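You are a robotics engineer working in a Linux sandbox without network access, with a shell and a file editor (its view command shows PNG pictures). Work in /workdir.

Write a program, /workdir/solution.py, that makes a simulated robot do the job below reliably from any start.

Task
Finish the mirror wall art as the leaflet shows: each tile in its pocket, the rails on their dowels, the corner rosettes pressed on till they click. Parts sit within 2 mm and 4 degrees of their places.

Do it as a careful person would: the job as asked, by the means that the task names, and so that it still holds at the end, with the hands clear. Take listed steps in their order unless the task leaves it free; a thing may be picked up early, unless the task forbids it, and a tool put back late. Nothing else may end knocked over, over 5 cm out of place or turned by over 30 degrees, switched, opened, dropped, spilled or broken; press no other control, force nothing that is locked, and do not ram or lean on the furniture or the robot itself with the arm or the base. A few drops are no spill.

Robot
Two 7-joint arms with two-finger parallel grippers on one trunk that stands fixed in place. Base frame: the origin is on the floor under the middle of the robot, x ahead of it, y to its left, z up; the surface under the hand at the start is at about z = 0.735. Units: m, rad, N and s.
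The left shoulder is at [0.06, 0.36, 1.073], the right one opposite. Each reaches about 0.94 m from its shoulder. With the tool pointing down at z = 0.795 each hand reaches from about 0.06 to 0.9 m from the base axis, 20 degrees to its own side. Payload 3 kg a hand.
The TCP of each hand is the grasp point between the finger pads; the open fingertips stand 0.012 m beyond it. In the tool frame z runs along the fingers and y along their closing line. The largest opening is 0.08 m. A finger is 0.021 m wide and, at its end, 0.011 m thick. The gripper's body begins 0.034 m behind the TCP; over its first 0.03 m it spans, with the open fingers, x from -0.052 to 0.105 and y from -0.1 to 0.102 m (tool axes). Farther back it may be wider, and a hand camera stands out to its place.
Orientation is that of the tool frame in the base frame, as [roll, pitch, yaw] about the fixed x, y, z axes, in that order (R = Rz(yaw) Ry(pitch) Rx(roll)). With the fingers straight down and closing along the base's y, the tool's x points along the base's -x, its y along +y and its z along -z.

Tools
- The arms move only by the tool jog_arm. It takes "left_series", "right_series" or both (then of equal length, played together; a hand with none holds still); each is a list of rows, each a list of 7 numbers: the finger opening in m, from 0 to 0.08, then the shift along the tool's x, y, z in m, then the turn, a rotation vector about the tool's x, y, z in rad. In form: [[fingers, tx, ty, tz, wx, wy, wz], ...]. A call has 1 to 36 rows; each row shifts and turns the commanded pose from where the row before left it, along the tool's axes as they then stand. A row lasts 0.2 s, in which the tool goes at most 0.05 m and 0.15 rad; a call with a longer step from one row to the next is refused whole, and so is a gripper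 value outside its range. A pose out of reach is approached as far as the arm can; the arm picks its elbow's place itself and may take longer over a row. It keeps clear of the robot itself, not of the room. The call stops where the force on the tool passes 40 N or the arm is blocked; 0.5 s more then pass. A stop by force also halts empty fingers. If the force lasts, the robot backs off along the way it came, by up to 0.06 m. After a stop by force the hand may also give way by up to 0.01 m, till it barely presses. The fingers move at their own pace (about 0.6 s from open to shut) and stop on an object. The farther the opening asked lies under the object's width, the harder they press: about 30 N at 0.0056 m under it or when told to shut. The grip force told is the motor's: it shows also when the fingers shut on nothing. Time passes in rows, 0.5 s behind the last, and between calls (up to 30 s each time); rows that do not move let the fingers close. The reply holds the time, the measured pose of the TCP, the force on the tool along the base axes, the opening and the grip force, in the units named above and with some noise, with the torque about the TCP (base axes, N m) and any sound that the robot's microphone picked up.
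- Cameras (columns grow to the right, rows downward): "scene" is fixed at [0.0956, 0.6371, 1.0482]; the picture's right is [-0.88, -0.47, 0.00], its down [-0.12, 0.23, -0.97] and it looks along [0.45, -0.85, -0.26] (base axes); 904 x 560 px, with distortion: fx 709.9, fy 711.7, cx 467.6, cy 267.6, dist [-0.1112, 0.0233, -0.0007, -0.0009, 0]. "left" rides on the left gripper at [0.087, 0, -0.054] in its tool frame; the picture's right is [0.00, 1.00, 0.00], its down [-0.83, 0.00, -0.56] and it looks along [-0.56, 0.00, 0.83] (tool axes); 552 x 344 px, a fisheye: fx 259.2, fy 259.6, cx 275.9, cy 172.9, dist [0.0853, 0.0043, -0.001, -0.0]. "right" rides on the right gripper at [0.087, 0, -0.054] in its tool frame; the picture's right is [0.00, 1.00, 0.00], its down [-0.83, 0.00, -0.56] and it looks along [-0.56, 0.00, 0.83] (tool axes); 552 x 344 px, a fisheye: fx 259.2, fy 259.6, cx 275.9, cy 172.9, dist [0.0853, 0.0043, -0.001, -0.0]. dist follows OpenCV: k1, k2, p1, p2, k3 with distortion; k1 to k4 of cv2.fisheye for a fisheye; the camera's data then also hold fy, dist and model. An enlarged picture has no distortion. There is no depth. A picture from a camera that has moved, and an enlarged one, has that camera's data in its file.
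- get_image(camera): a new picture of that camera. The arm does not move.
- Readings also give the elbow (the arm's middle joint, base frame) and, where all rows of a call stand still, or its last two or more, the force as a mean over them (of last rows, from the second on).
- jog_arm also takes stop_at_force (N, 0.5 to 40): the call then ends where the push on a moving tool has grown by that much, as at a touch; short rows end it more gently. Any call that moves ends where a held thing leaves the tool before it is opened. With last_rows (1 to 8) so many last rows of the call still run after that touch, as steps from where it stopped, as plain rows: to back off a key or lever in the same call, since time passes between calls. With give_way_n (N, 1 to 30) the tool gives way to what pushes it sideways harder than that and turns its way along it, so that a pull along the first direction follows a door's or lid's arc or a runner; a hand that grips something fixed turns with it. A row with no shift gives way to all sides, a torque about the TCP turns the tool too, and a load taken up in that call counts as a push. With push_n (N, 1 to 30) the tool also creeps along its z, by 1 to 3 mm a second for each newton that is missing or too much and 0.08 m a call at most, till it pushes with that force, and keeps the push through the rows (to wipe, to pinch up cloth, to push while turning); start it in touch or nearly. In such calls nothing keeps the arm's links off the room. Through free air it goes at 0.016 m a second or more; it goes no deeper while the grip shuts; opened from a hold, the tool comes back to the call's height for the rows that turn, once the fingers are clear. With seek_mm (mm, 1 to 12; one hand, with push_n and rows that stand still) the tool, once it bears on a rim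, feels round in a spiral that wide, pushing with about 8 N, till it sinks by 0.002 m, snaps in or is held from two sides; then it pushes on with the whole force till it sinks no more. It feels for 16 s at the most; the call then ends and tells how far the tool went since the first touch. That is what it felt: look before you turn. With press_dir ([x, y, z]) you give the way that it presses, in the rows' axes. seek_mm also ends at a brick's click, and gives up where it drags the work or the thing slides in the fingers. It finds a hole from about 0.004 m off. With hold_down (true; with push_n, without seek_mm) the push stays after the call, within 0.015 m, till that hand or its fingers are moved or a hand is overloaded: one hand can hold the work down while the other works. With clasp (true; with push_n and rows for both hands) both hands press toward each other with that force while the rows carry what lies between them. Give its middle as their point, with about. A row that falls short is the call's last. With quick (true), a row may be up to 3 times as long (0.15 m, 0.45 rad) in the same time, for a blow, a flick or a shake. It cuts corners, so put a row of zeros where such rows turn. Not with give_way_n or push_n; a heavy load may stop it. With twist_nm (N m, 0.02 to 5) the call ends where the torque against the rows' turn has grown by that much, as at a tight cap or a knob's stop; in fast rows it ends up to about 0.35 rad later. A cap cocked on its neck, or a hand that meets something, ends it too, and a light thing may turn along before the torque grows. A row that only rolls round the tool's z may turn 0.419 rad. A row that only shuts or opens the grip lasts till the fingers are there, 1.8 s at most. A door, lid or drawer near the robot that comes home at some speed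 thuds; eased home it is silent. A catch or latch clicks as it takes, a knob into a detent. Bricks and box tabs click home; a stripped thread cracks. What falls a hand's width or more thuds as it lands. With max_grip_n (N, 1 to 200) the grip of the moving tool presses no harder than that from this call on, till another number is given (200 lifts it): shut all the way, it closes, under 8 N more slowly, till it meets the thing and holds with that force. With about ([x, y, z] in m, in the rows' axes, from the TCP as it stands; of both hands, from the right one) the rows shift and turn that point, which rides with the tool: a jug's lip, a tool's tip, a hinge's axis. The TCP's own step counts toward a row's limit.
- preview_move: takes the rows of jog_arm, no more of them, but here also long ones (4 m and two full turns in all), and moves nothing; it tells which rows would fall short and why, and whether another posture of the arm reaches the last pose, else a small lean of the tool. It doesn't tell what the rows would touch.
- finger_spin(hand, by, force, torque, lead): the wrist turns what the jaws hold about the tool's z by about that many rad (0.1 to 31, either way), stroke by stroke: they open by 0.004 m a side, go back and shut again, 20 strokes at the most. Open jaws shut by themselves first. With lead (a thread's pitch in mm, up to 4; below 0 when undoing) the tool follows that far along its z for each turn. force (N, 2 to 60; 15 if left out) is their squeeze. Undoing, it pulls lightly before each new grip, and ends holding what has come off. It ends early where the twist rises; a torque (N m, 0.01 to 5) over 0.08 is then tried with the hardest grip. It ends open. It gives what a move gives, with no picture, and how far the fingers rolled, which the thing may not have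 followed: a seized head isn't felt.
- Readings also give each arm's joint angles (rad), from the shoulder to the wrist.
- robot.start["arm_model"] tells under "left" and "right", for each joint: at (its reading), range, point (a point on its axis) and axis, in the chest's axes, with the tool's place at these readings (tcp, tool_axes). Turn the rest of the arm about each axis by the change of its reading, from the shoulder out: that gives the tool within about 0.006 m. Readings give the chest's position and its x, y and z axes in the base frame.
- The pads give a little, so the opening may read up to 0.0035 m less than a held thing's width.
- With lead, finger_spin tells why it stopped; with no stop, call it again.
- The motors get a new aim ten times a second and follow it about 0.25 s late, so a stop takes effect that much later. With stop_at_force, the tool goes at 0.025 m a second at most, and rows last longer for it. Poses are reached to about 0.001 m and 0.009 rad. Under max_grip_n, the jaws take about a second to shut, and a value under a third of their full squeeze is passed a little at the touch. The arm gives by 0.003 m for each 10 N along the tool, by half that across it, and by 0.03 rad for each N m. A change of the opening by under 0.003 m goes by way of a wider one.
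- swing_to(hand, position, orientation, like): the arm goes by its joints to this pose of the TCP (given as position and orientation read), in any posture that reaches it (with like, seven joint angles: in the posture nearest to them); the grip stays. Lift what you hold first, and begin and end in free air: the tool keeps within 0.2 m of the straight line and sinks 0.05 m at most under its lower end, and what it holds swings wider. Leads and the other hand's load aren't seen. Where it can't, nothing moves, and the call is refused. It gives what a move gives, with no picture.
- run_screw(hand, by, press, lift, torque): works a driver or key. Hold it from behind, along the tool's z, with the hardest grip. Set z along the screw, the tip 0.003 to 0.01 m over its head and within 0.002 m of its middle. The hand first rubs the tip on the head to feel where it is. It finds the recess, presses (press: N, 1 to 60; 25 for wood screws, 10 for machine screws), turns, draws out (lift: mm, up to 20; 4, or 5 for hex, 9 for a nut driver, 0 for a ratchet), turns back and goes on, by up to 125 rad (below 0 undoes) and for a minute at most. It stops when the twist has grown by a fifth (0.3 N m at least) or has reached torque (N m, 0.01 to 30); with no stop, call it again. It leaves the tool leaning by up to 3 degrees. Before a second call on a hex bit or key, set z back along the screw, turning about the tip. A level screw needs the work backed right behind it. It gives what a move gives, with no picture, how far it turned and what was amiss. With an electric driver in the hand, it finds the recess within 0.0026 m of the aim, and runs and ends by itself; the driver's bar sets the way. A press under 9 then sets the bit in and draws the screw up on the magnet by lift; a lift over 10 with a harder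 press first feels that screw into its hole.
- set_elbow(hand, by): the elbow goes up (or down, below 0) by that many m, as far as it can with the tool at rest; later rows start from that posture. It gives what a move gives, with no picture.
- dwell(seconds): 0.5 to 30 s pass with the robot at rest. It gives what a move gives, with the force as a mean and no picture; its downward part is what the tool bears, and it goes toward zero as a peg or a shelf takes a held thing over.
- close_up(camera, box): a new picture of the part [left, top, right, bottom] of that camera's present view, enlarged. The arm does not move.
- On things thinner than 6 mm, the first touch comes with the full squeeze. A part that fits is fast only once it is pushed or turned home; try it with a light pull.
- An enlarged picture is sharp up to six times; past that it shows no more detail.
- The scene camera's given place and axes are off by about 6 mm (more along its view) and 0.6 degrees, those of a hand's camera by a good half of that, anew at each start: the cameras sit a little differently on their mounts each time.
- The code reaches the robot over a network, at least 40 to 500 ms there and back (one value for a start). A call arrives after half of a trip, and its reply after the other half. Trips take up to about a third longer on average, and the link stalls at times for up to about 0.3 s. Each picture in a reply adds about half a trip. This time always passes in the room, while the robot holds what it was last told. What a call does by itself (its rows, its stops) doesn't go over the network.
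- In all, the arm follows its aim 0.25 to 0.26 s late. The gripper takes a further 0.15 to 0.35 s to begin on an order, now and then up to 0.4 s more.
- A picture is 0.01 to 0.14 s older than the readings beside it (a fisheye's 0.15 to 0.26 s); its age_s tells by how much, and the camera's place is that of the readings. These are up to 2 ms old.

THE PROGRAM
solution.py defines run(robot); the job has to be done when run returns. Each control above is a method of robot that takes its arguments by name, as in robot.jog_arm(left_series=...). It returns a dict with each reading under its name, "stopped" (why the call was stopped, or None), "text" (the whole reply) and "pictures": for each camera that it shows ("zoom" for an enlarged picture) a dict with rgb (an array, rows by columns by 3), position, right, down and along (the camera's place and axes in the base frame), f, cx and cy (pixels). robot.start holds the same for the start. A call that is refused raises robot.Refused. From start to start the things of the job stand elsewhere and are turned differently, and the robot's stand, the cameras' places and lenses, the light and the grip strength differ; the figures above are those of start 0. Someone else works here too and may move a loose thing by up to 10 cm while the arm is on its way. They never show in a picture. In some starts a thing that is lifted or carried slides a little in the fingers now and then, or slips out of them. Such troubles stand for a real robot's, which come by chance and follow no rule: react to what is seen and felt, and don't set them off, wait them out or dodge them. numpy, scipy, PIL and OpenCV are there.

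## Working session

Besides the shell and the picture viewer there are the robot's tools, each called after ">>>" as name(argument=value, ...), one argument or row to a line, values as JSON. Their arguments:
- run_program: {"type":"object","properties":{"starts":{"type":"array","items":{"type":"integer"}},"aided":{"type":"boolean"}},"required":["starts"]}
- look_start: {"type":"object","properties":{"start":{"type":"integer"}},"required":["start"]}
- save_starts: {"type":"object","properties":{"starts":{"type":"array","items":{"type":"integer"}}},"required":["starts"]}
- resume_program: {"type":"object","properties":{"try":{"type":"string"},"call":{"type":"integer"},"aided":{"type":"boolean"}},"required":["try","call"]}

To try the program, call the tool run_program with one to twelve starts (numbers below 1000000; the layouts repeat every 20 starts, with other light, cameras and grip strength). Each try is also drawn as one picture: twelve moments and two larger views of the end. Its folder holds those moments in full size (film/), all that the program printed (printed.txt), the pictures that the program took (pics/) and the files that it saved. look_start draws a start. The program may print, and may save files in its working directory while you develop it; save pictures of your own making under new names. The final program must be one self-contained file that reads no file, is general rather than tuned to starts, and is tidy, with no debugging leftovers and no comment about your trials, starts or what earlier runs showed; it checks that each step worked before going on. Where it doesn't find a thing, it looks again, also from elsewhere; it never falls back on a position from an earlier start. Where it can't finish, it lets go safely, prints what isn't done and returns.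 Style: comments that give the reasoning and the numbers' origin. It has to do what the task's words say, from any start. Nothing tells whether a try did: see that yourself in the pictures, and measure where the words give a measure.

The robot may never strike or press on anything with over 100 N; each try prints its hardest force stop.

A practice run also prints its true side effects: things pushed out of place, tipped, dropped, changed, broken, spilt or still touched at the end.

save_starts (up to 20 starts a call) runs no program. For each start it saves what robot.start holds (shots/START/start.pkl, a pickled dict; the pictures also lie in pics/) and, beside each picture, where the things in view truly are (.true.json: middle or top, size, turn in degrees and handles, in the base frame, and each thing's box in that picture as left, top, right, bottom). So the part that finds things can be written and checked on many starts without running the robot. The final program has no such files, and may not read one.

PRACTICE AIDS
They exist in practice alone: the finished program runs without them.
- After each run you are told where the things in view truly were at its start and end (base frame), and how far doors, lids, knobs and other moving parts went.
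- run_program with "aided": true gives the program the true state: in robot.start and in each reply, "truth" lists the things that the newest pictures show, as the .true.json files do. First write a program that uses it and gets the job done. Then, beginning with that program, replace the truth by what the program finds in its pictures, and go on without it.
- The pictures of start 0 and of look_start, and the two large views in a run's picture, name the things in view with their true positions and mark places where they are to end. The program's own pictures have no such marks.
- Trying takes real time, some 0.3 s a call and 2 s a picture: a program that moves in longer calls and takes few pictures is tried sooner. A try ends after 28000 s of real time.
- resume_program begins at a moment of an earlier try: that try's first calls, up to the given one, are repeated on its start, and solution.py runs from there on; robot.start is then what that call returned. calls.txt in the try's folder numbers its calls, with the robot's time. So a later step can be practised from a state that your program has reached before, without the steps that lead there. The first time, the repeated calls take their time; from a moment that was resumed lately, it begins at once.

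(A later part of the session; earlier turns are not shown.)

>>> run_program(
  starts=[120,121,122,123,124,125,126,127,128,129,130,131],
  aided=true,
)

```text
start 120: the program ran to its end; ended at 1868 s after 891 calls; force stops 0; side effects: none; picture: runs/050_start120/film.png
truly, at the start (base frame, m): painted art panel middle [0.496, -0.216, 0.745], turned 87.0 degrees; gold mirror tile middle [0.769, 0.035, 0.742], turned 25.0 degrees; black mirror tile middle [0.544, 0.107, 0.742], turned 154.0 degrees; silver mirror tile middle [0.538, 0.032, 0.742], turned -12.0 degrees; silver mirror tile middle [0.641, 0.139, 0.742], turned 71.0 degrees; gold mirror tile middle [0.364, 0.021, 0.742], turned -7.0 degrees; silver mirror tile middle [0.429, 0.11, 0.742], turned 172.0 degrees; black mirror tile middle [0.606, -0.013, 0.742], turned -86.0 degrees; black mirror tile middle [0.345, -0.056, 0.742], turned 98.0 degrees; silver mirror tile middle [0.461, 0.212, 0.742], turned 128.0 degrees; gold mirror tile middle [0.445, 0.019, 0.742], turned 39.0 degrees; long frame rail middle [0.479, -0.412, 0.746], turned -178.0 degrees; long frame rail middle [0.506, -0.463, 0.746], turned 0.0 degrees; short frame rail middle [0.489, -0.528, 0.746], turned 5.0 degrees; short frame rail middle [0.444, -0.598, 0.746], turned -163.0 degrees; corner rosette middle [0.68, -0.032, 0.754], turned -91.0 degrees
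truly, at the end (base frame, m): painted art panel middle [0.496, -0.216, 0.745], turned 87.0 degrees; gold mirror tile middle [0.466, -0.295, 0.758], turned 99.0 degrees; black mirror tile middle [0.46, -0.257, 0.758], turned 99.0 degrees; silver mirror tile middle [0.452, -0.211, 0.758], turned 99.0 degrees; silver mirror tile middle [0.509, -0.292, 0.758], turned 99.0 degrees; gold mirror tile middle [0.5, -0.244, 0.758], turned 99.0 degrees; silver mirror tile middle [0.493, -0.19, 0.758], turned 99.0 degrees; black mirror tile middle [0.484, -0.146, 0.758], turned 99.0 degrees; black mirror tile middle [0.541, -0.226, 0.758], turned 99.0 degrees; silver mirror tile middle [0.534, -0.178, 0.758], turned 99.0 degrees; gold mirror tile middle [0.527, -0.141, 0.758], turned 99.0 degrees; long frame rail middle [0.592, -0.221, 0.755], turned -93.0 degrees; long frame rail middle [0.401, -0.211, 0.755], turned 87.0 degrees; short frame rail middle [0.489, -0.353, 0.755], turned -3.0 degrees; short frame rail middle [0.503, -0.081, 0.755], turned 177.0 degrees; corner rosette middle [0.599, -0.086, 0.763], turned -94.0 degrees
Looking again: injected drop.
Looking again: the long rail does not go in.
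Looking again: injected drop.
Looking again: injected drop.
Looking again: injected drop.
Looking again: injected drop.
Looking again: injected drop.
The wall art is finished.

start 121: the program ran to its end; ended at 1448 s after 751 calls; force stops 0; side effects: none; picture: runs/050_start121/film.png
truly, at the start (base frame, m): painted art panel middle [0.415, -0.267, 0.745], turned -93.0 degrees; gold mirror tile middle [0.424, 0.177, 0.742], turned -62.0 degrees; black mirror tile middle [0.584, 0.0, 0.742], turned -149.0 degrees; silver mirror tile middle [0.719, 0.025, 0.742], turned 3.0 degrees; silver mirror tile middle [0.347, 0.128, 0.742], turned 58.0 degrees; gold mirror tile middle [0.442, -0.042, 0.742], turned 76.0 degrees; silver mirror tile middle [0.448, 0.098, 0.742], turned -109.0 degrees; black mirror tile middle [0.599, -0.108, 0.742], turned 162.0 degrees; black mirror tile middle [0.612, 0.095, 0.742], turned 164.0 degrees; silver mirror tile middle [0.375, 0.043, 0.742], turned -31.0 degrees; gold mirror tile middle [0.334, -0.058, 0.742], turned -149.0 degrees; long frame rail middle [0.524, -0.459, 0.746], turned 177.0 degrees; long frame rail middle [0.401, -0.521, 0.746], turned 178.0 degrees; short frame rail middle [0.388, -0.579, 0.746], turned 8.0 degrees; short frame rail middle [0.466, -0.654, 0.746], turned -161.0 degrees; corner rosette middle [0.511, -0.038, 0.754], turned 111.0 degrees
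truly, at the end (base frame, m): painted art panel middle [0.416, -0.267, 0.745], turned -93.0 degrees; gold mirror tile middle [0.446, -0.189, 0.758], turned -80.0 degrees; black mirror tile middle [0.452, -0.226, 0.758], turned -81.0 degrees; silver mirror tile middle [0.459, -0.271, 0.758], turned -81.0 degrees; silver mirror tile middle [0.403, -0.192, 0.758], turned -81.0 degrees; gold mirror tile middle [0.412, -0.239, 0.758], turned -81.0 degrees; silver mirror tile middle [0.421, -0.293, 0.758], turned -81.0 degrees; black mirror tile middle [0.428, -0.337, 0.758], turned -81.0 degrees; black mirror tile middle [0.37, -0.258, 0.758], turned -80.0 degrees; silver mirror tile middle [0.378, -0.305, 0.758], turned -81.0 degrees; gold mirror tile middle [0.384, -0.342, 0.758], turned -81.0 degrees; long frame rail middle [0.512, -0.271, 0.755], turned -93.0 degrees; long frame rail middle [0.392, -0.53, 0.744], turned 171.0 degrees; short frame rail middle [0.388, -0.58, 0.746], turned 8.0 degrees; short frame rail middle [0.466, -0.654, 0.746], turned -161.0 degrees; corner rosette middle [0.511, -0.038, 0.754], turned 111.0 degrees
Looking again: the gold tile 60 x 30 is not in its seat.
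Looking again: injected drop.
Looking again: the panel has moved.
Looking again: injected drop.
Looking again: something is in the way of the fingers at the long rail on its other side.
Looking again: something is in the way of the fingers at the long rail on its other side.
Looking again: something is in the way of the fingers at the long rail on its other side.
Looking again: something is in the way of the fingers at the long rail on its other side.
Looking again: something is in the way of the fingers at the long rail on its other side.
Looking again: dev stop.
Not done: long rail, short rail, short rail, rosette, rosette, rosette, rosette

start 122: the program ran to its end; ended at 1553 s after 751 calls; force stops 0; side effects: none; picture: runs/050_start122/film.png
truly, at the start (base frame, m): painted art panel middle [0.52, -0.246, 0.745], turned -91.0 degrees; gold mirror tile middle [0.56, 0.038, 0.742], turned 77.0 degrees; black mirror tile middle [0.526, 0.158, 0.742], turned -17.0 degrees; silver mirror tile middle [0.743, 0.126, 0.742], turned 119.0 degrees; silver mirror tile middle [0.409, 0.055, 0.742], turned 97.0 degrees; gold mirror tile middle [0.415, 0.238, 0.742], turned -152.0 degrees; silver mirror tile middle [0.473, 0.059, 0.742], turned -129.0 degrees; black mirror tile middle [0.709, -0.053, 0.742], turned 150.0 degrees; black mirror tile middle [0.39, 0.152, 0.742], turned 126.0 degrees; silver mirror tile middle [0.732, 0.06, 0.742], turned -153.0 degrees; gold mirror tile middle [0.45, -0.041, 0.742], turned -28.0 degrees; long frame rail middle [0.532, -0.424, 0.746], turned 0.0 degrees; long frame rail middle [0.567, -0.473, 0.746], turned -5.0 degrees; short frame rail middle [0.546, -0.556, 0.746], turned 0.0 degrees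; short frame rail middle [0.539, -0.612, 0.746], turned 8.0 degrees; corner rosette middle [0.639, 0.024, 0.754], turned 89.0 degrees
truly, at the end (base frame, m): painted art panel middle [0.521, -0.246, 0.745], turned -91.0 degrees; gold mirror tile middle [0.548, -0.166, 0.758], turned -79.0 degrees; black mirror tile middle [0.555, -0.205, 0.758], turned -79.0 degrees; silver mirror tile middle [0.564, -0.249, 0.758], turned -79.0 degrees; silver mirror tile middle [0.505, -0.171, 0.758], turned -79.0 degrees; gold mirror tile middle [0.516, -0.219, 0.758], turned -79.0 degrees; silver mirror tile middle [0.527, -0.273, 0.758], turned -79.0 degrees; black mirror tile middle [0.535, -0.315, 0.758], turned -79.0 degrees; black mirror tile middle [0.476, -0.237, 0.758], turned -79.0 degrees; silver mirror tile middle [0.484, -0.285, 0.758], turned -79.0 degrees; gold mirror tile middle [0.492, -0.323, 0.758], turned -79.0 degrees; long frame rail middle [0.425, -0.246, 0.755], turned 89.0 degrees; long frame rail middle [0.617, -0.247, 0.755], turned 89.0 degrees; short frame rail middle [0.519, -0.383, 0.755], turned -1.0 degrees; short frame rail middle [0.523, -0.11, 0.755], turned -1.0 degrees; corner rosette middle [0.427, -0.109, 0.763], turned 89.0 degrees
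Looking again: the gold tile 58 x 24 has been moved.
Looking again: injected drop.
Looking again: injected drop.
Looking again: injected drop.
Looking again: injected drop.
Looking again: injected drop.
Looking again: injected drop.
The wall art is finished.

start 123: the program ran to its end; ended at 1567 s after 796 calls; force stops 0; side effects: none; picture: runs/050_start123/film.png
truly, at the start (base frame, m): painted art panel middle [0.528, -0.232, 0.745], turned 86.0 degrees; gold mirror tile middle [0.533, 0.242, 0.742], turned -162.0 degrees; black mirror tile middle [0.619, 0.003, 0.742], turned 15.0 degrees; silver mirror tile middle [0.831, 0.017, 0.742], turned 41.0 degrees; silver mirror tile middle [0.428, 0.094, 0.742], turned -88.0 degrees; gold mirror tile middle [0.448, -0.015, 0.742], turned 34.0 degrees; silver mirror tile middle [0.404, 0.223, 0.742], turned 113.0 degrees; black mirror tile middle [0.492, 0.162, 0.742], turned 2.0 degrees; black mirror tile middle [0.518, 0.073, 0.742], turned 4.0 degrees; silver mirror tile middle [0.707, 0.067, 0.742], turned 29.0 degrees; gold mirror tile middle [0.732, -0.094, 0.742], turned -89.0 degrees; long frame rail middle [0.526, -0.422, 0.746], turned -2.0 degrees; long frame rail middle [0.518, -0.469, 0.746], turned -4.0 degrees; short frame rail middle [0.473, -0.538, 0.746], turned -2.0 degrees; short frame rail middle [0.486, -0.597, 0.746], turned -7.0 degrees; corner rosette middle [0.589, 0.081, 0.754], turned -92.0 degrees
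truly, at the end (base frame, m): painted art panel middle [0.528, -0.231, 0.745], turned 86.0 degrees; gold mirror tile middle [0.498, -0.308, 0.758], turned 98.0 degrees; black mirror tile middle [0.492, -0.272, 0.758], turned 98.0 degrees; silver mirror tile middle [0.485, -0.225, 0.758], turned 99.0 degrees; silver mirror tile middle [0.54, -0.306, 0.758], turned 98.0 degrees; gold mirror tile middle [0.532, -0.259, 0.758], turned 98.0 degrees; silver mirror tile middle [0.525, -0.205, 0.758], turned 98.0 degrees; black mirror tile middle [0.519, -0.161, 0.758], turned 98.0 degrees; black mirror tile middle [0.574, -0.241, 0.758], turned 98.0 degrees; silver mirror tile middle [0.566, -0.193, 0.758], turned 98.0 degrees; gold mirror tile middle [0.561, -0.156, 0.758], turned 98.0 degrees; long frame rail middle [0.624, -0.237, 0.755], turned 86.0 degrees; long frame rail middle [0.433, -0.225, 0.755], turned 86.0 degrees; short frame rail middle [0.52, -0.367, 0.755], turned -4.0 degrees; short frame rail middle [0.537, -0.096, 0.755], turned -4.0 degrees; corner rosette middle [0.441, -0.089, 0.763], turned -97.0 degrees
Looking again: injected drop.
Looking again: injected drop.
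Looking again: injected drop.
Looking again: injected drop.
Looking again: injected drop.
Looking again: injected drop.
The wall art is finished.

start 124: the program ran to its end; ended at 2713 s after 1315 calls; force stops 1, the hardest at 40 N; side effects: none; picture: runs/050_start124/film.png
truly, at the start (base frame, m): painted art panel middle [0.355, -0.243, 0.745], turned -87.0 degrees; gold mirror tile middle [0.607, 0.153, 0.742], turned 65.0 degrees; black mirror tile middle [0.513, -0.06, 0.742], turned -76.0 degrees; silver mirror tile middle [0.479, 0.216, 0.742], turned -27.0 degrees; silver mirror tile middle [0.29, 0.064, 0.742], turned 80.0 degrees; gold mirror tile middle [0.285, -0.013, 0.742], turned -89.0 degrees; silver mirror tile middle [0.417, 0.018, 0.742], turned -55.0 degrees; black mirror tile middle [0.347, 0.188, 0.742], turned -111.0 degrees; black mirror tile middle [0.505, 0.152, 0.742], turned 35.0 degrees; silver mirror tile middle [0.429, 0.164, 0.742], turned -9.0 degrees; gold mirror tile middle [0.349, -0.006, 0.742], turned -88.0 degrees; long frame rail middle [0.361, -0.434, 0.746], turned 3.0 degrees; long frame rail middle [0.422, -0.508, 0.746], turned -1.0 degrees; short frame rail middle [0.312, -0.623, 0.746], turned 3.0 degrees; short frame rail middle [0.428, -0.563, 0.746], turned 5.0 degrees; corner rosette middle [0.578, -0.104, 0.754], turned -129.0 degrees
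truly, at the end (base frame, m): painted art panel middle [0.356, -0.243, 0.745], turned -87.0 degrees; gold mirror tile middle [0.377, -0.161, 0.758], turned -75.0 degrees; black mirror tile middle [0.386, -0.198, 0.758], turned -74.0 degrees; silver mirror tile middle [0.399, -0.242, 0.758], turned -75.0 degrees; silver mirror tile middle [0.336, -0.169, 0.758], turned -75.0 degrees; gold mirror tile middle [0.348, -0.216, 0.758], turned -76.0 degrees; silver mirror tile middle [0.363, -0.268, 0.758], turned -74.0 degrees; black mirror tile middle [0.374, -0.311, 0.758], turned -75.0 degrees; black mirror tile middle [0.309, -0.239, 0.758], turned -75.0 degrees; silver mirror tile middle [0.323, -0.285, 0.758], turned -74.0 degrees; gold mirror tile middle [0.332, -0.321, 0.758], turned -75.0 degrees; long frame rail middle [0.452, -0.238, 0.755], turned 93.0 degrees; long frame rail middle [0.26, -0.248, 0.755], turned -86.0 degrees; short frame rail middle [0.364, -0.378, 0.755], turned 3.0 degrees; short frame rail middle [0.347, -0.107, 0.755], turned 3.0 degrees; corner rosette middle [0.443, -0.101, 0.763], turned -125.0 degrees
Looking again: the left arm stopped in row 29 (left hand): the force on the tool passed its limit at 40 N (the readings are from after the stop); the commanded pose is now the measured one.
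Looking again: injected drop.
Looking again: the long rail has slipped out of the hand.
Looking again: injected drop.
Looking again: the long rail has been moved.
Looking again: injected drop.
Looking again: the right arm stopped in row 4 (right hand): the arm was blocked (arm near the robot's body); the commanded pose is now the measured one.
Looking again: injected drop.
Looking again: the short rail has slipped out of the hand.
Looking again: injected drop.
Looking again: injected drop.
Not done: rosette, rosette

start 125: the program ran to its end; ended at 1699 s after 938 calls; force stops 0; side effects: none; picture: runs/050_start125/film.png
truly, at the start (base frame, m): painted art panel middle [0.525, -0.23, 0.745], turned -90.0 degrees; gold mirror tile middle [0.656, 0.037, 0.742], turned -180.0 degrees; black mirror tile middle [0.605, 0.192, 0.742], turned -70.0 degrees; silver mirror tile middle [0.409, -0.031, 0.742], turned 23.0 degrees; silver mirror tile middle [0.421, 0.202, 0.742], turned -11.0 degrees; gold mirror tile middle [0.545, -0.018, 0.742], turned 108.0 degrees; silver mirror tile middle [0.562, 0.123, 0.742], turned 74.0 degrees; black mirror tile middle [0.428, 0.054, 0.742], turned 96.0 degrees; black mirror tile middle [0.377, -0.158, 0.742], turned 100.0 degrees; silver mirror tile middle [0.485, 0.051, 0.742], turned 82.0 degrees; gold mirror tile middle [0.714, 0.102, 0.742], turned -5.0 degrees; long frame rail middle [0.509, -0.421, 0.746], turned 3.0 degrees; long frame rail middle [0.595, -0.467, 0.746], turned -1.0 degrees; short frame rail middle [0.572, -0.512, 0.746], turned 5.0 degrees; short frame rail middle [0.505, -0.562, 0.746], turned 5.0 degrees; corner rosette middle [0.704, -0.172, 0.754], turned 40.0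 degrees
truly, at the end (base frame, m): painted art panel middle [0.526, -0.23, 0.745], turned -90.0 degrees; gold mirror tile middle [0.552, -0.151, 0.758], turned -78.0 degrees; black mirror tile middle [0.559, -0.186, 0.758], turned -78.0 degrees; silver mirror tile middle [0.569, -0.232, 0.758], turned -78.0 degrees; silver mirror tile middle [0.509, -0.154, 0.758], turned -77.0 degrees; gold mirror tile middle [0.519, -0.202, 0.758], turned -78.0 degrees; silver mirror tile middle [0.531, -0.256, 0.758], turned -77.0 degrees; black mirror tile middle [0.541, -0.298, 0.758], turned -78.0 degrees; black mirror tile middle [0.48, -0.222, 0.758], turned -78.0 degrees; silver mirror tile middle [0.49, -0.27, 0.758], turned -78.0 degrees; gold mirror tile middle [0.499, -0.307, 0.758], turned -77.0 degrees; long frame rail middle [0.429, -0.231, 0.755], turned 90.0 degrees; long frame rail middle [0.622, -0.229, 0.755], turned 91.0 degrees; short frame rail middle [0.527, -0.366, 0.755], turned 0.0 degrees; short frame rail middle [0.524, -0.094, 0.755], turned 0.0 degrees; corner rosette middle [0.621, -0.093, 0.763], turned 42.0 degrees
Looking again: injected drop.
Looking again: injected drop.
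Looking again: injected drop.
Looking again: injected drop.
Looking again: injected drop.
Looking again: injected drop.
Looking again: no part for step 6 is found.
Looking again: no part for step 6 is found.
Looking again: no part for step 6 is found.
Looking again: no part for step 6 is found.
Looking again: no part for step 6 is found.
Looking again: dev stop.
Not done: rosette

start 126: the program ran to its end; ended at 1637 s after 743 calls; force stops 0; side effects: none; picture: runs/050_start126/film.png
truly, at the start (base frame, m): painted art panel middle [0.34, -0.18, 0.745], turned -91.0 degrees; gold mirror tile middle [0.544, 0.116, 0.742], turned 153.0 degrees; black mirror tile middle [0.243, 0.05, 0.742], turned 98.0 degrees; silver mirror tile middle [0.306, 0.274, 0.742], turned 23.0 degrees; silver mirror tile middle [0.556, -0.001, 0.742], turned 83.0 degrees; gold mirror tile middle [0.319, 0.109, 0.742], turned -13.0 degrees; silver mirror tile middle [0.443, 0.021, 0.742], turned 92.0 degrees; black mirror tile middle [0.469, 0.131, 0.742], turned 178.0 degrees; black mirror tile middle [0.31, 0.021, 0.742], turned 86.0 degrees; silver mirror tile middle [0.369, 0.019, 0.742], turned -40.0 degrees; gold mirror tile middle [0.443, 0.219, 0.742], turned -136.0 degrees; long frame rail middle [0.411, -0.38, 0.746], turned 5.0 degrees; long frame rail middle [0.423, -0.436, 0.746], turned 2.0 degrees; short frame rail middle [0.392, -0.483, 0.746], turned 2.0 degrees; short frame rail middle [0.377, -0.535, 0.746], turned 9.0 degrees; corner rosette middle [0.647, 0.087, 0.754], turned 97.0 degrees
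truly, at the end (base frame, m): painted art panel middle [0.34, -0.179, 0.745], turned -91.0 degrees; gold mirror tile middle [0.369, -0.101, 0.758], turned -80.0 degrees; black mirror tile middle [0.375, -0.137, 0.758], turned -80.0 degrees; silver mirror tile middle [0.384, -0.183, 0.758], turned -80.0 degrees; silver mirror tile middle [0.326, -0.105, 0.758], turned -80.0 degrees; gold mirror tile middle [0.336, -0.151, 0.758], turned -79.0 degrees; silver mirror tile middle [0.346, -0.205, 0.758], turned -79.0 degrees; black mirror tile middle [0.354, -0.248, 0.758], turned -79.0 degrees; black mirror tile middle [0.295, -0.172, 0.758], turned -79.0 degrees; silver mirror tile middle [0.303, -0.217, 0.758], turned -79.0 degrees; gold mirror tile middle [0.311, -0.254, 0.758], turned -80.0 degrees; long frame rail middle [0.437, -0.181, 0.755], turned 89.0 degrees; long frame rail middle [0.245, -0.177, 0.755], turned 88.0 degrees; short frame rail middle [0.343, -0.043, 0.755], turned -2.0 degrees; short frame rail middle [0.338, -0.315, 0.755], turned -1.0 degrees; corner rosette middle [0.241, -0.313, 0.763], turned -84.0 degrees
Looking again: injected drop.
Looking again: injected drop.
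Looking again: injected drop.
Looking again: injected drop.
Looking again: injected drop.
Looking again: injected drop.
The wall art is finished.

start 127: the program ran to its end; ended at 1849 s after 877 calls; force stops 1, the hardest at 40 N; side effects: none; picture: runs/050_start127/film.png
truly, at the start (base frame, m): painted art panel middle [0.425, -0.227, 0.745], turned -84.0 degrees; gold mirror tile middle [0.592, 0.18, 0.742], turned -171.0 degrees; black mirror tile middle [0.444, 0.017, 0.742], turned -140.0 degrees; silver mirror tile middle [0.425, 0.161, 0.742], turned 29.0 degrees; silver mirror tile middle [0.306, 0.116, 0.742], turned 93.0 degrees; gold mirror tile middle [0.33, 0.034, 0.742], turned -11.0 degrees; silver mirror tile middle [0.523, 0.081, 0.742], turned 148.0 degrees; black mirror tile middle [0.536, 0.008, 0.742], turned -26.0 degrees; black mirror tile middle [0.399, 0.095, 0.742], turned 172.0 degrees; silver mirror tile middle [0.394, -0.037, 0.742], turned -174.0 degrees; gold mirror tile middle [0.701, 0.12, 0.742], turned -159.0 degrees; long frame rail middle [0.403, -0.425, 0.746], turned -3.0 degrees; long frame rail middle [0.428, -0.489, 0.746], turned 1.0 degrees; short frame rail middle [0.383, -0.528, 0.746], turned 0.0 degrees; short frame rail middle [0.441, -0.584, 0.746], turned 5.0 degrees; corner rosette middle [0.62, -0.109, 0.754], turned -26.0 degrees
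truly, at the end (base frame, m): painted art panel middle [0.427, -0.227, 0.745], turned -84.0 degrees; gold mirror tile middle [0.445, -0.145, 0.758], turned -71.0 degrees; black mirror tile middle [0.457, -0.181, 0.758], turned -72.0 degrees; silver mirror tile middle [0.471, -0.225, 0.758], turned -72.0 degrees; silver mirror tile middle [0.403, -0.154, 0.758], turned -72.0 degrees; gold mirror tile middle [0.419, -0.2, 0.758], turned -72.0 degrees; silver mirror tile middle [0.436, -0.252, 0.758], turned -72.0 degrees; black mirror tile middle [0.45, -0.293, 0.758], turned -72.0 degrees; black mirror tile middle [0.382, -0.225, 0.758], turned -72.0 degrees; silver mirror tile middle [0.396, -0.271, 0.758], turned -72.0 degrees; gold mirror tile middle [0.407, -0.306, 0.758], turned -72.0 degrees; long frame rail middle [0.523, -0.217, 0.755], turned 96.0 degrees; long frame rail middle [0.332, -0.237, 0.755], turned 96.0 degrees; short frame rail middle [0.442, -0.362, 0.755], turned 6.0 degrees; short frame rail middle [0.413, -0.091, 0.755], turned 6.0 degrees; corner rosette middle [0.317, -0.102, 0.763], turned -20.0 degrees
Looking again: the right arm stopped in row 19 (right hand): the force on the tool passed its limit at 40 N (the readings are from after the stop); the commanded pose is now the measured one.
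Looking again: injected drop.
Looking again: injected drop.
Looking again: injected drop.
Looking again: injected drop.
Looking again: injected drop.
Looking again: injected drop.
Not done: rosette, rosette

start 128: the program ran to its end; ended at 1361 s after 710 calls; force stops 0; side effects: none; picture: runs/050_start128/film.png
truly, at the start (base frame, m): painted art panel middle [0.555, -0.289, 0.745], turned -88.0 degrees; gold mirror tile middle [0.697, 0.117, 0.742], turned -25.0 degrees; black mirror tile middle [0.664, -0.046, 0.742], turned 164.0 degrees; silver mirror tile middle [0.858, 0.022, 0.742], turned -170.0 degrees; silver mirror tile middle [0.741, 0.005, 0.742], turned -115.0 degrees; gold mirror tile middle [0.55, 0.002, 0.742], turned 86.0 degrees; silver mirror tile middle [0.603, 0.069, 0.742], turned 174.0 degrees; black mirror tile middle [0.464, 0.091, 0.742], turned -104.0 degrees; black mirror tile middle [0.527, 0.178, 0.742], turned -146.0 degrees; silver mirror tile middle [0.562, -0.076, 0.742], turned -179.0 degrees; gold mirror tile middle [0.532, 0.089, 0.742], turned 122.0 degrees; long frame rail middle [0.626, -0.475, 0.746], turned -1.0 degrees; long frame rail middle [0.632, -0.53, 0.746], turned -3.0 degrees; short frame rail middle [0.635, -0.58, 0.746], turned 6.0 degrees; short frame rail middle [0.605, -0.63, 0.746], turned 2.0 degrees; corner rosette middle [0.715, -0.238, 0.754], turned 88.0 degrees
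truly, at the end (base frame, m): painted art panel middle [0.555, -0.289, 0.745], turned -88.0 degrees; gold mirror tile middle [0.578, -0.208, 0.758], turned -76.0 degrees; black mirror tile middle [0.588, -0.246, 0.758], turned -75.0 degrees; silver mirror tile middle [0.599, -0.29, 0.758], turned -76.0 degrees; silver mirror tile middle [0.536, -0.215, 0.758], turned -76.0 degrees; gold mirror tile middle [0.549, -0.262, 0.758], turned -75.0 degrees; silver mirror tile middle [0.563, -0.316, 0.758], turned -76.0 degrees; black mirror tile middle [0.573, -0.357, 0.758], turned -76.0 degrees; black mirror tile middle [0.51, -0.285, 0.758], turned -75.0 degrees; silver mirror tile middle [0.522, -0.331, 0.758], turned -76.0 degrees; gold mirror tile middle [0.53, -0.366, 0.758], turned -76.0 degrees; long frame rail middle [0.46, -0.294, 0.755], turned 93.0 degrees; long frame rail middle [0.652, -0.286, 0.755], turned 92.0 degrees; short frame rail middle [0.561, -0.426, 0.755], turned 2.0 degrees; short frame rail middle [0.55, -0.154, 0.755], turned 2.0 degrees; corner rosette middle [0.657, -0.421, 0.763], turned 91.0 degrees
Looking again: the black tile 61 x 30 has been moved.
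Looking again: injected drop.
Looking again: injected drop.
Looking again: injected drop.
Looking again: the short rail has slipped out of the hand.
Looking again: injected drop.
Looking again: injected drop.
Looking again: injected drop.
The wall art is finished.

start 129: the program ran to its end; ended at 1479 s after 755 calls; force stops 0; side effects: none; picture: runs/050_start129/film.png
truly, at the start (base frame, m): painted art panel middle [0.436, -0.238, 0.745], turned -90.0 degrees; gold mirror tile middle [0.494, 0.201, 0.742], turned -105.0 degrees; black mirror tile middle [0.5, 0.004, 0.742], turned 122.0 degrees; silver mirror tile middle [0.535, 0.131, 0.742], turned 180.0 degrees; silver mirror tile middle [0.328, 0.162, 0.742], turned -111.0 degrees; gold mirror tile middle [0.358, 0.052, 0.742], turned 98.0 degrees; silver mirror tile middle [0.433, 0.165, 0.742], turned -53.0 degrees; black mirror tile middle [0.59, 0.053, 0.742], turned 40.0 degrees; black mirror tile middle [0.558, 0.22, 0.742], turned 107.0 degrees; silver mirror tile middle [0.427, -0.029, 0.742], turned -157.0 degrees; gold mirror tile middle [0.611, -0.051, 0.742], turned 176.0 degrees; long frame rail middle [0.415, -0.421, 0.746], turned -3.0 degrees; long frame rail middle [0.421, -0.484, 0.746], turned 6.0 degrees; short frame rail middle [0.431, -0.612, 0.746], turned 177.0 degrees; short frame rail middle [0.444, -0.549, 0.746], turned 10.0 degrees; corner rosette middle [0.596, -0.128, 0.754], turned -16.0 degrees
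truly, at the end (base frame, m): painted art panel middle [0.436, -0.238, 0.745], turned -90.0 degrees; gold mirror tile middle [0.462, -0.158, 0.758], turned -78.0 degrees; black mirror tile middle [0.469, -0.195, 0.758], turned -78.0 degrees; silver mirror tile middle [0.48, -0.241, 0.758], turned -77.0 degrees; silver mirror tile middle [0.419, -0.164, 0.758], turned -78.0 degrees; gold mirror tile middle [0.429, -0.21, 0.758], turned -78.0 degrees; silver mirror tile middle [0.442, -0.264, 0.758], turned -78.0 degrees; black mirror tile middle [0.451, -0.306, 0.758], turned -78.0 degrees; black mirror tile middle [0.391, -0.23, 0.758], turned -77.0 degrees; silver mirror tile middle [0.401, -0.279, 0.758], turned -78.0 degrees; gold mirror tile middle [0.408, -0.315, 0.758], turned -78.0 degrees; long frame rail middle [0.532, -0.237, 0.755], turned 90.0 degrees; long frame rail middle [0.34, -0.238, 0.755], turned 91.0 degrees; short frame rail middle [0.437, -0.374, 0.755], turned -179.0 degrees; short frame rail middle [0.435, -0.102, 0.755], turned -180.0 degrees; corner rosette middle [0.531, -0.101, 0.763], turned -15.0 degrees
Looking again: the black tile 61 x 30 has been moved.
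Looking again: injected drop.
Looking again: injected drop.
Looking again: injected drop.
Looking again: injected drop.
Looking again: injected drop.
Looking again: injected drop.
The wall art is finished.

start 130: the program ran to its end; ended at 1428 s after 740 calls; force stops 1, the hardest at 40 N; side effects: none; picture: runs/050_start130/film.png
truly, at the start (base frame, m): painted art panel middle [0.563, -0.287, 0.745], turned -89.0 degrees; gold mirror tile middle [0.473, 0.12, 0.742], turned -74.0 degrees; black mirror tile middle [0.538, 0.09, 0.742], turned -20.0 degrees; silver mirror tile middle [0.548, 0.177, 0.742], turned -85.0 degrees; silver mirror tile middle [0.491, 0.016, 0.742], turned 89.0 degrees; gold mirror tile middle [0.47, -0.066, 0.742], turned -89.0 degrees; silver mirror tile middle [0.488, 0.205, 0.742], turned 62.0 degrees; black mirror tile middle [0.698, 0.066, 0.742], turned 4.0 degrees; black mirror tile middle [0.639, -0.034, 0.742], turned 3.0 degrees; silver mirror tile middle [0.778, 0.094, 0.742], turned 160.0 degrees; gold mirror tile middle [0.717, -0.016, 0.742], turned -145.0 degrees; long frame rail middle [0.582, -0.47, 0.746], turned -3.0 degrees; long frame rail middle [0.586, -0.523, 0.746], turned 0.0 degrees; short frame rail middle [0.593, -0.58, 0.746], turned 10.0 degrees; short frame rail middle [0.517, -0.633, 0.746], turned 178.0 degrees; corner rosette middle [0.551, 0.027, 0.754], turned 34.0 degrees
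truly, at the end (base frame, m): painted art panel middle [0.563, -0.287, 0.745], turned -89.0 degrees; gold mirror tile middle [0.588, -0.207, 0.758], turned -77.0 degrees; black mirror tile middle [0.597, -0.244, 0.758], turned -77.0 degrees; silver mirror tile middle [0.607, -0.289, 0.758], turned -77.0 degrees; silver mirror tile middle [0.545, -0.212, 0.758], turned -77.0 degrees; gold mirror tile middle [0.557, -0.26, 0.758], turned -77.0 degrees; silver mirror tile middle [0.57, -0.313, 0.758], turned -77.0 degrees; black mirror tile middle [0.579, -0.356, 0.758], turned -77.0 degrees; black mirror tile middle [0.518, -0.281, 0.758], turned -77.0 degrees; silver mirror tile middle [0.529, -0.328, 0.758], turned -77.0 degrees; gold mirror tile middle [0.537, -0.363, 0.758], turned -76.0 degrees; long frame rail middle [0.467, -0.289, 0.755], turned 91.0 degrees; long frame rail middle [0.66, -0.285, 0.755], turned 91.0 degrees; short frame rail middle [0.566, -0.423, 0.755], turned 1.0 degrees; short frame rail middle [0.561, -0.15, 0.755], turned -179.0 degrees; corner rosette middle [0.465, -0.153, 0.763], turned 35.0 degrees
Looking again: injected drop.
Looking again: the right arm stopped in row 1 (right hand): the force on the tool passed its limit at 40 N (the readings are from after the stop); the commanded pose is now the measured one.
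Looking again: injected drop.
Looking again: injected drop.
Looking again: injected drop.
Looking again: injected drop.
Looking again: injected drop.
The wall art is finished.

start 131: the program ran to its end; ended at 2224 s after 1131 calls; force stops 0; side effects: none; picture: runs/050_start131/film.png
truly, at the start (base frame, m): painted art panel middle [0.362, -0.19, 0.745], turned -88.0 degrees; gold mirror tile middle [0.416, 0.263, 0.742], turned 179.0 degrees; silver mirror tile middle [0.294, 0.07, 0.742], turned 92.0 degrees; silver mirror tile middle [0.354, 0.095, 0.742], turned -30.0 degrees; gold mirror tile middle [0.37, 0.176, 0.742], turned 42.0 degrees; silver mirror tile middle [0.562, 0.172, 0.742], turned 66.0 degrees; black mirror tile middle [0.567, -0.018, 0.742], turned -162.0 degrees; black mirror tile middle [0.495, 0.093, 0.742], turned 139.0 degrees; silver mirror tile middle [0.455, 0.184, 0.742], turned -91.0 degrees; gold mirror tile middle [0.643, 0.09, 0.742], turned -55.0 degrees; long frame rail middle [0.351, -0.378, 0.746], turned -1.0 degrees; long frame rail middle [0.414, -0.421, 0.746], turned 1.0 degrees; short frame rail middle [0.315, -0.48, 0.746], turned -6.0 degrees; short frame rail middle [0.314, -0.56, 0.746], turned -3.0 degrees; corner rosette middle [0.292, 0.0, 0.754], turned -1.0 degrees; corner rosette middle [0.424, 0.008, 0.754], turned 52.0 degrees
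truly, at the end (base frame, m): painted art panel middle [0.362, -0.19, 0.745], turned -87.0 degrees; gold mirror tile middle [0.384, -0.109, 0.758], turned -76.0 degrees; black mirror tile middle [0.393, -0.145, 0.758], turned -76.0 degrees; silver mirror tile middle [0.406, -0.191, 0.758], turned -75.0 degrees; silver mirror tile middle [0.342, -0.115, 0.758], turned -75.0 degrees; gold mirror tile middle [0.355, -0.162, 0.758], turned -75.0 degrees; silver mirror tile middle [0.369, -0.216, 0.758], turned -75.0 degrees; black mirror tile middle [0.38, -0.257, 0.758], turned -75.0 degrees; black mirror tile middle [0.316, -0.185, 0.758], turned -76.0 degrees; silver mirror tile middle [0.329, -0.231, 0.758], turned -76.0 degrees; gold mirror tile middle [0.337, -0.268, 0.758], turned -75.0 degrees; long frame rail middle [0.266, -0.194, 0.755], turned 93.0 degrees; long frame rail middle [0.458, -0.186, 0.755], turned 92.0 degrees; short frame rail middle [0.368, -0.326, 0.755], turned 2.0 degrees; short frame rail middle [0.355, -0.054, 0.755], turned 2.0 degrees; corner rosette middle [0.26, -0.058, 0.763], turned 2.0 degrees
Looking again: injected drop.
Looking again: the fingers have missed the long rail upside down.
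Looking again: injected drop.
Looking again: the left arm stopped in row 8 (left hand): the arm was blocked (hand on something outside); the commanded pose is now the measured one.
Looking again: injected drop.
Looking again: injected drop.
Looking again: injected drop.
Looking again: injected drop.
Looking again: something is in the way of the fingers at the rosette on its side.
Looking again: something is in the way of the fingers at the rosette on its side.
Looking again: something is in the way of the fingers at the rosette on its side.
Looking again: something is in the way of the fingers at the rosette on its side.
Looking again: dev stop.
Not done: rosette, rosette
```

```bash
cd /workdir; for s in 124 127 130 131; do echo == $s; grep -n -B7 -A1 "STOP" runs/050_start$s/log.txt | cut -c1-230; done
```

```text
== 124
121-359s c188     fit v41 panel 0.831 [-0.2, 0.2, -0.0, 0.0, 0.0, -0.1]
122-359s c188     fit v41 silver tile 57 x 20 0.786 [0.6, 0.3, 0.0, 0.0, -0.0, -0.2]
123-359s c188   check ['seat6'] True
124-359s c188 state 6
125-380s c190    swing [1.1, -0.4, -0.8, 2.5, -0.4, 0.9, 0.0] -> [1.0, -0.4, -0.7, 2.5, -0.3, 0.9, 1.4] off 0.089
126-380s c191 drag left <gold tile 47 x 20 0.77 [0.607, 0.152]> [617.8, 154.5, 763.5, -80.8] 0.0 [-0.071, -0.026, 0.0]
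127-394s c195     lower 20.0 2 -> True 14.8 [0.2, -0.1, 0.4]
128:400s c196    STOP stopped in row 29 (left hand): the force on the tool passed its limit at 40 N (the readings are from after the stop); the commanded pose is now the me [559.8, 133.8, 764.7, -80.9] 0.0
129-400s c196 TROUBLE the left arm stopped in row 29 (left hand): the force on the tool passed its limit at 40 N (the readings are from after the stop); the commanded pose is now the measured one
--
257-807s c399  inspect v82 <short rail 0.88 [0.428, -0.563]> True [427.9, -562.9, 735.1, -174.8] [[0.67, 'long rail']]
258-812s c402  inspect v83 <short rail 0.59 [0.312, -0.623]> True [312.1, -622.6, 735.2, -176.5] [[0.44, 'long rail']]
259-812s c403 take right <long rail 0.87 [0.422, -0.508]> [0.0, 0.0, 15.0, -0.0] 0.03
260-820s c405     fit v84 long rail 0.85 [-0.0, 0.2, 0.0, -0.0, -0.0, 0.1]
261-832s c413   grasped right 0.018 [0.2, -0.3, -0.3] [-0.1, 0.0, -0.5]
262-832s c413   held [0.1, 0.0, 15.3] lean 0.006 0.018 24.0
263-832s c413 set_down right [500.0, -100.0, 735.0, 133.8]
264:834s c414    STOP stopped in row 8 (right hand): the held thing left the tool; the commanded pose is now the measured one [429.4, -476.7, 810.6, 175.2] 0.0
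265-834s c414 TROUBLE the long rail has slipped out of the hand
--
410-1552s c717 state 13
411-1560s c719    swing [1.1, -0.4, -0.8, 2.5, -0.4, 0.9, -1.0] -> [-0.9, -0.7, 1.1, 2.5, 0.7, 1.1, 0.2] off 0.029
412-1565s c722  inspect v143 <short rail 0.69 [0.338, -0.606]> True [338.4, -606.5, 735.1, -163.7] [[0.43, 'short rail upside down']]
413-1578s c724    swing [-1.0, -0.7, 1.1, 2.5, 0.7, 1.1, 0.2] -> [1.2, -0.4, -0.9, 2.5, -0.4, 1.0, -0.9] off 0.045
414-1578s c725 drag right <short rail 0.69 [0.338, -0.606]> [340.7, -614.5, 765.6, -73.7] 0.03 [-0.008, 0.029, 0.0]
415-1588s c728     lower 15.0 3 -> True 11.6 [0.6, -0.7, 0.1]
416-1594s c731 state 13
417:1596s c732    STOP stopped in row 4 (right hand): the arm was blocked (arm near the robot's body); the commanded pose is now the measured one [334.3, -584.8, 822.3, -74.4] 0.029
418-1596s c732 TROUBLE the right arm stopped in row 4 (right hand): the arm was blocked (arm near the robot's body); the commanded pose is now the measured one
--
459-1821s c828 state 13
460-1829s c830    swing [-1.0, -0.7, 1.2, 2.5, 0.7, 1.1, 0.6] -> [0.9, -0.3, -0.6, 2.5, -0.3, 0.9, -1.1] off 0.064
461-1829s c831 take right <short rail 0.85 [0.346, -0.543]> [0.0, 0.0, 27.8, -180.0] 0.03
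462-1834s c833     fit v164 short rail 0.88 [0.0, -0.2, 0.0, 0.0, 0.0, 0.0]
463-1845s c840   grasped right 0.017 [-0.2, 0.4, 0.1] [1.0, -0.5, 0.7]
464-1845s c840   held [-6.8, -0.0, 26.7] lean 0.256 0.017 23.6
465-1845s c840 insert right seat12 [363.5, -378.9, 744.0, 3.4]
466:1847s c841    STOP stopped in row 9 (right hand): the held thing left the tool; the commanded pose is now the measured one [349.7, -509.0, 824.0, -138.0] 0.0
467-1847s c841 TROUBLE the short rail has slipped out of the hand
== 127
169-461s c235     fit v52 panel 0.739 [0.0, -0.2, -0.0, -0.0, -0.0, -0.1]
170-461s c235     fit v52 panel 0.739 [0.0, -0.2, -0.0, -0.0, -0.0, -0.1]
171-461s c235     fit v52 black tile 55 x 24 0.67 [0.3, 0.1, 0.0, 0.0, 0.0, -0.2]
172-461s c235   check ['seat7'] True
173-461s c235 state 9
174-461s c236 drag right <gold tile 58 x 24 0.87 [0.7, 0.119]> [705.9, 129.0, 762.4, -113.2] 0.0 [-0.072, -0.07, 0.0]
175-472s c239     lower 20.0 2 -> True 14.7 [0.2, 0.6, 0.5]
176:477s c240    STOP stopped in row 19 (right hand): the force on the tool passed its limit at 40 N (the readings are from after the stop); the commanded pose is now the m [672.9, 96.5, 761.8, -113.2] 0.006
177-477s c240 TROUBLE the right arm stopped in row 19 (right hand): the force on the tool passed its limit at 40 N (the readings are from after the stop); the commanded pose is now the measured one
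== 130
235-705s c365   push False [1.2, 0.1, 7.7, 0.1, -0.0, 0.1]
236-707s c367     fit v73 long rail 0.77 [-0.0, 0.1, 0.0, 0.0, -0.0, -0.0]
237-707s c367     fit v73 long rail 0.788 [0.0, -0.1, -0.7, 0.0, -0.4, 0.1]
238-707s c367     fit v73 panel 0.788 [-0.3, 0.2, -0.0, -0.0, -0.0, 0.0]
239-707s c367     fit v73 panel 0.787 [-0.5, 0.2, -0.0, -0.0, -0.0, 0.0]
240-712s c369     lower 12.3 4 -> False 11.5 [1.3, -0.6, 0.6]
241-712s c369   push True [-0.4, -0.4, 0.3, 0.4, 0.1, 0.1]
242:713s c370    STOP stopped in row 1 (right hand): the force on the tool passed its limit at 40 N (the readings are from after the stop); the commanded pose is now the me [466.9, -289.6, 768.0, -88.6] 0.022
243-713s c370 TROUBLE the right arm stopped in row 1 (right hand): the force on the tool passed its limit at 40 N (the readings are from after the stop); the commanded pose is now the measured one
== 131
346-1065s c541 drag left <short rail 0.90 [0.315, -0.482]> [275.2, -479.5, 772.9, 83.2] 0.0 [0.035, 0.019, 0.0]
347-1081s c547     lower 20.0 2 -> True 15.8 [0.3, -0.1, 0.6]
348-1090s c549 state 12
349-1093s c552  inspect v109 <short rail 0.81 [0.333, -0.478]> True [332.7, -478.5, 735.3, 173.1] [[0.75, 'short rail on its other side']]
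350-1110s c554    swing [-0.0, -0.3, 0.3, 2.5, 0.1, 0.9, -0.1] -> [0.6, -0.3, -0.3, 2.5, -0.1, 0.9, -0.6] off 0.02
351-1110s c555 drag left <short rail 0.81 [0.333, -0.478]> [292.7, -476.4, 773.2, 83.1] 0.0 [-0.03, 0.027, 0.0]
352-1123s c558     lower 20.0 2 -> True 15.7 [0.0, 0.6, 0.2]
353:1125s c559    STOP stopped in row 8 (left hand): the arm was blocked (hand on something outside); the commanded pose is now the measured one [293.1, -475.4, 772.9, 83.1] 0.0
354-1125s c559 TROUBLE the left arm stopped in row 8 (left hand): the arm was blocked (hand on something outside); the commanded pose is now the measured one
```

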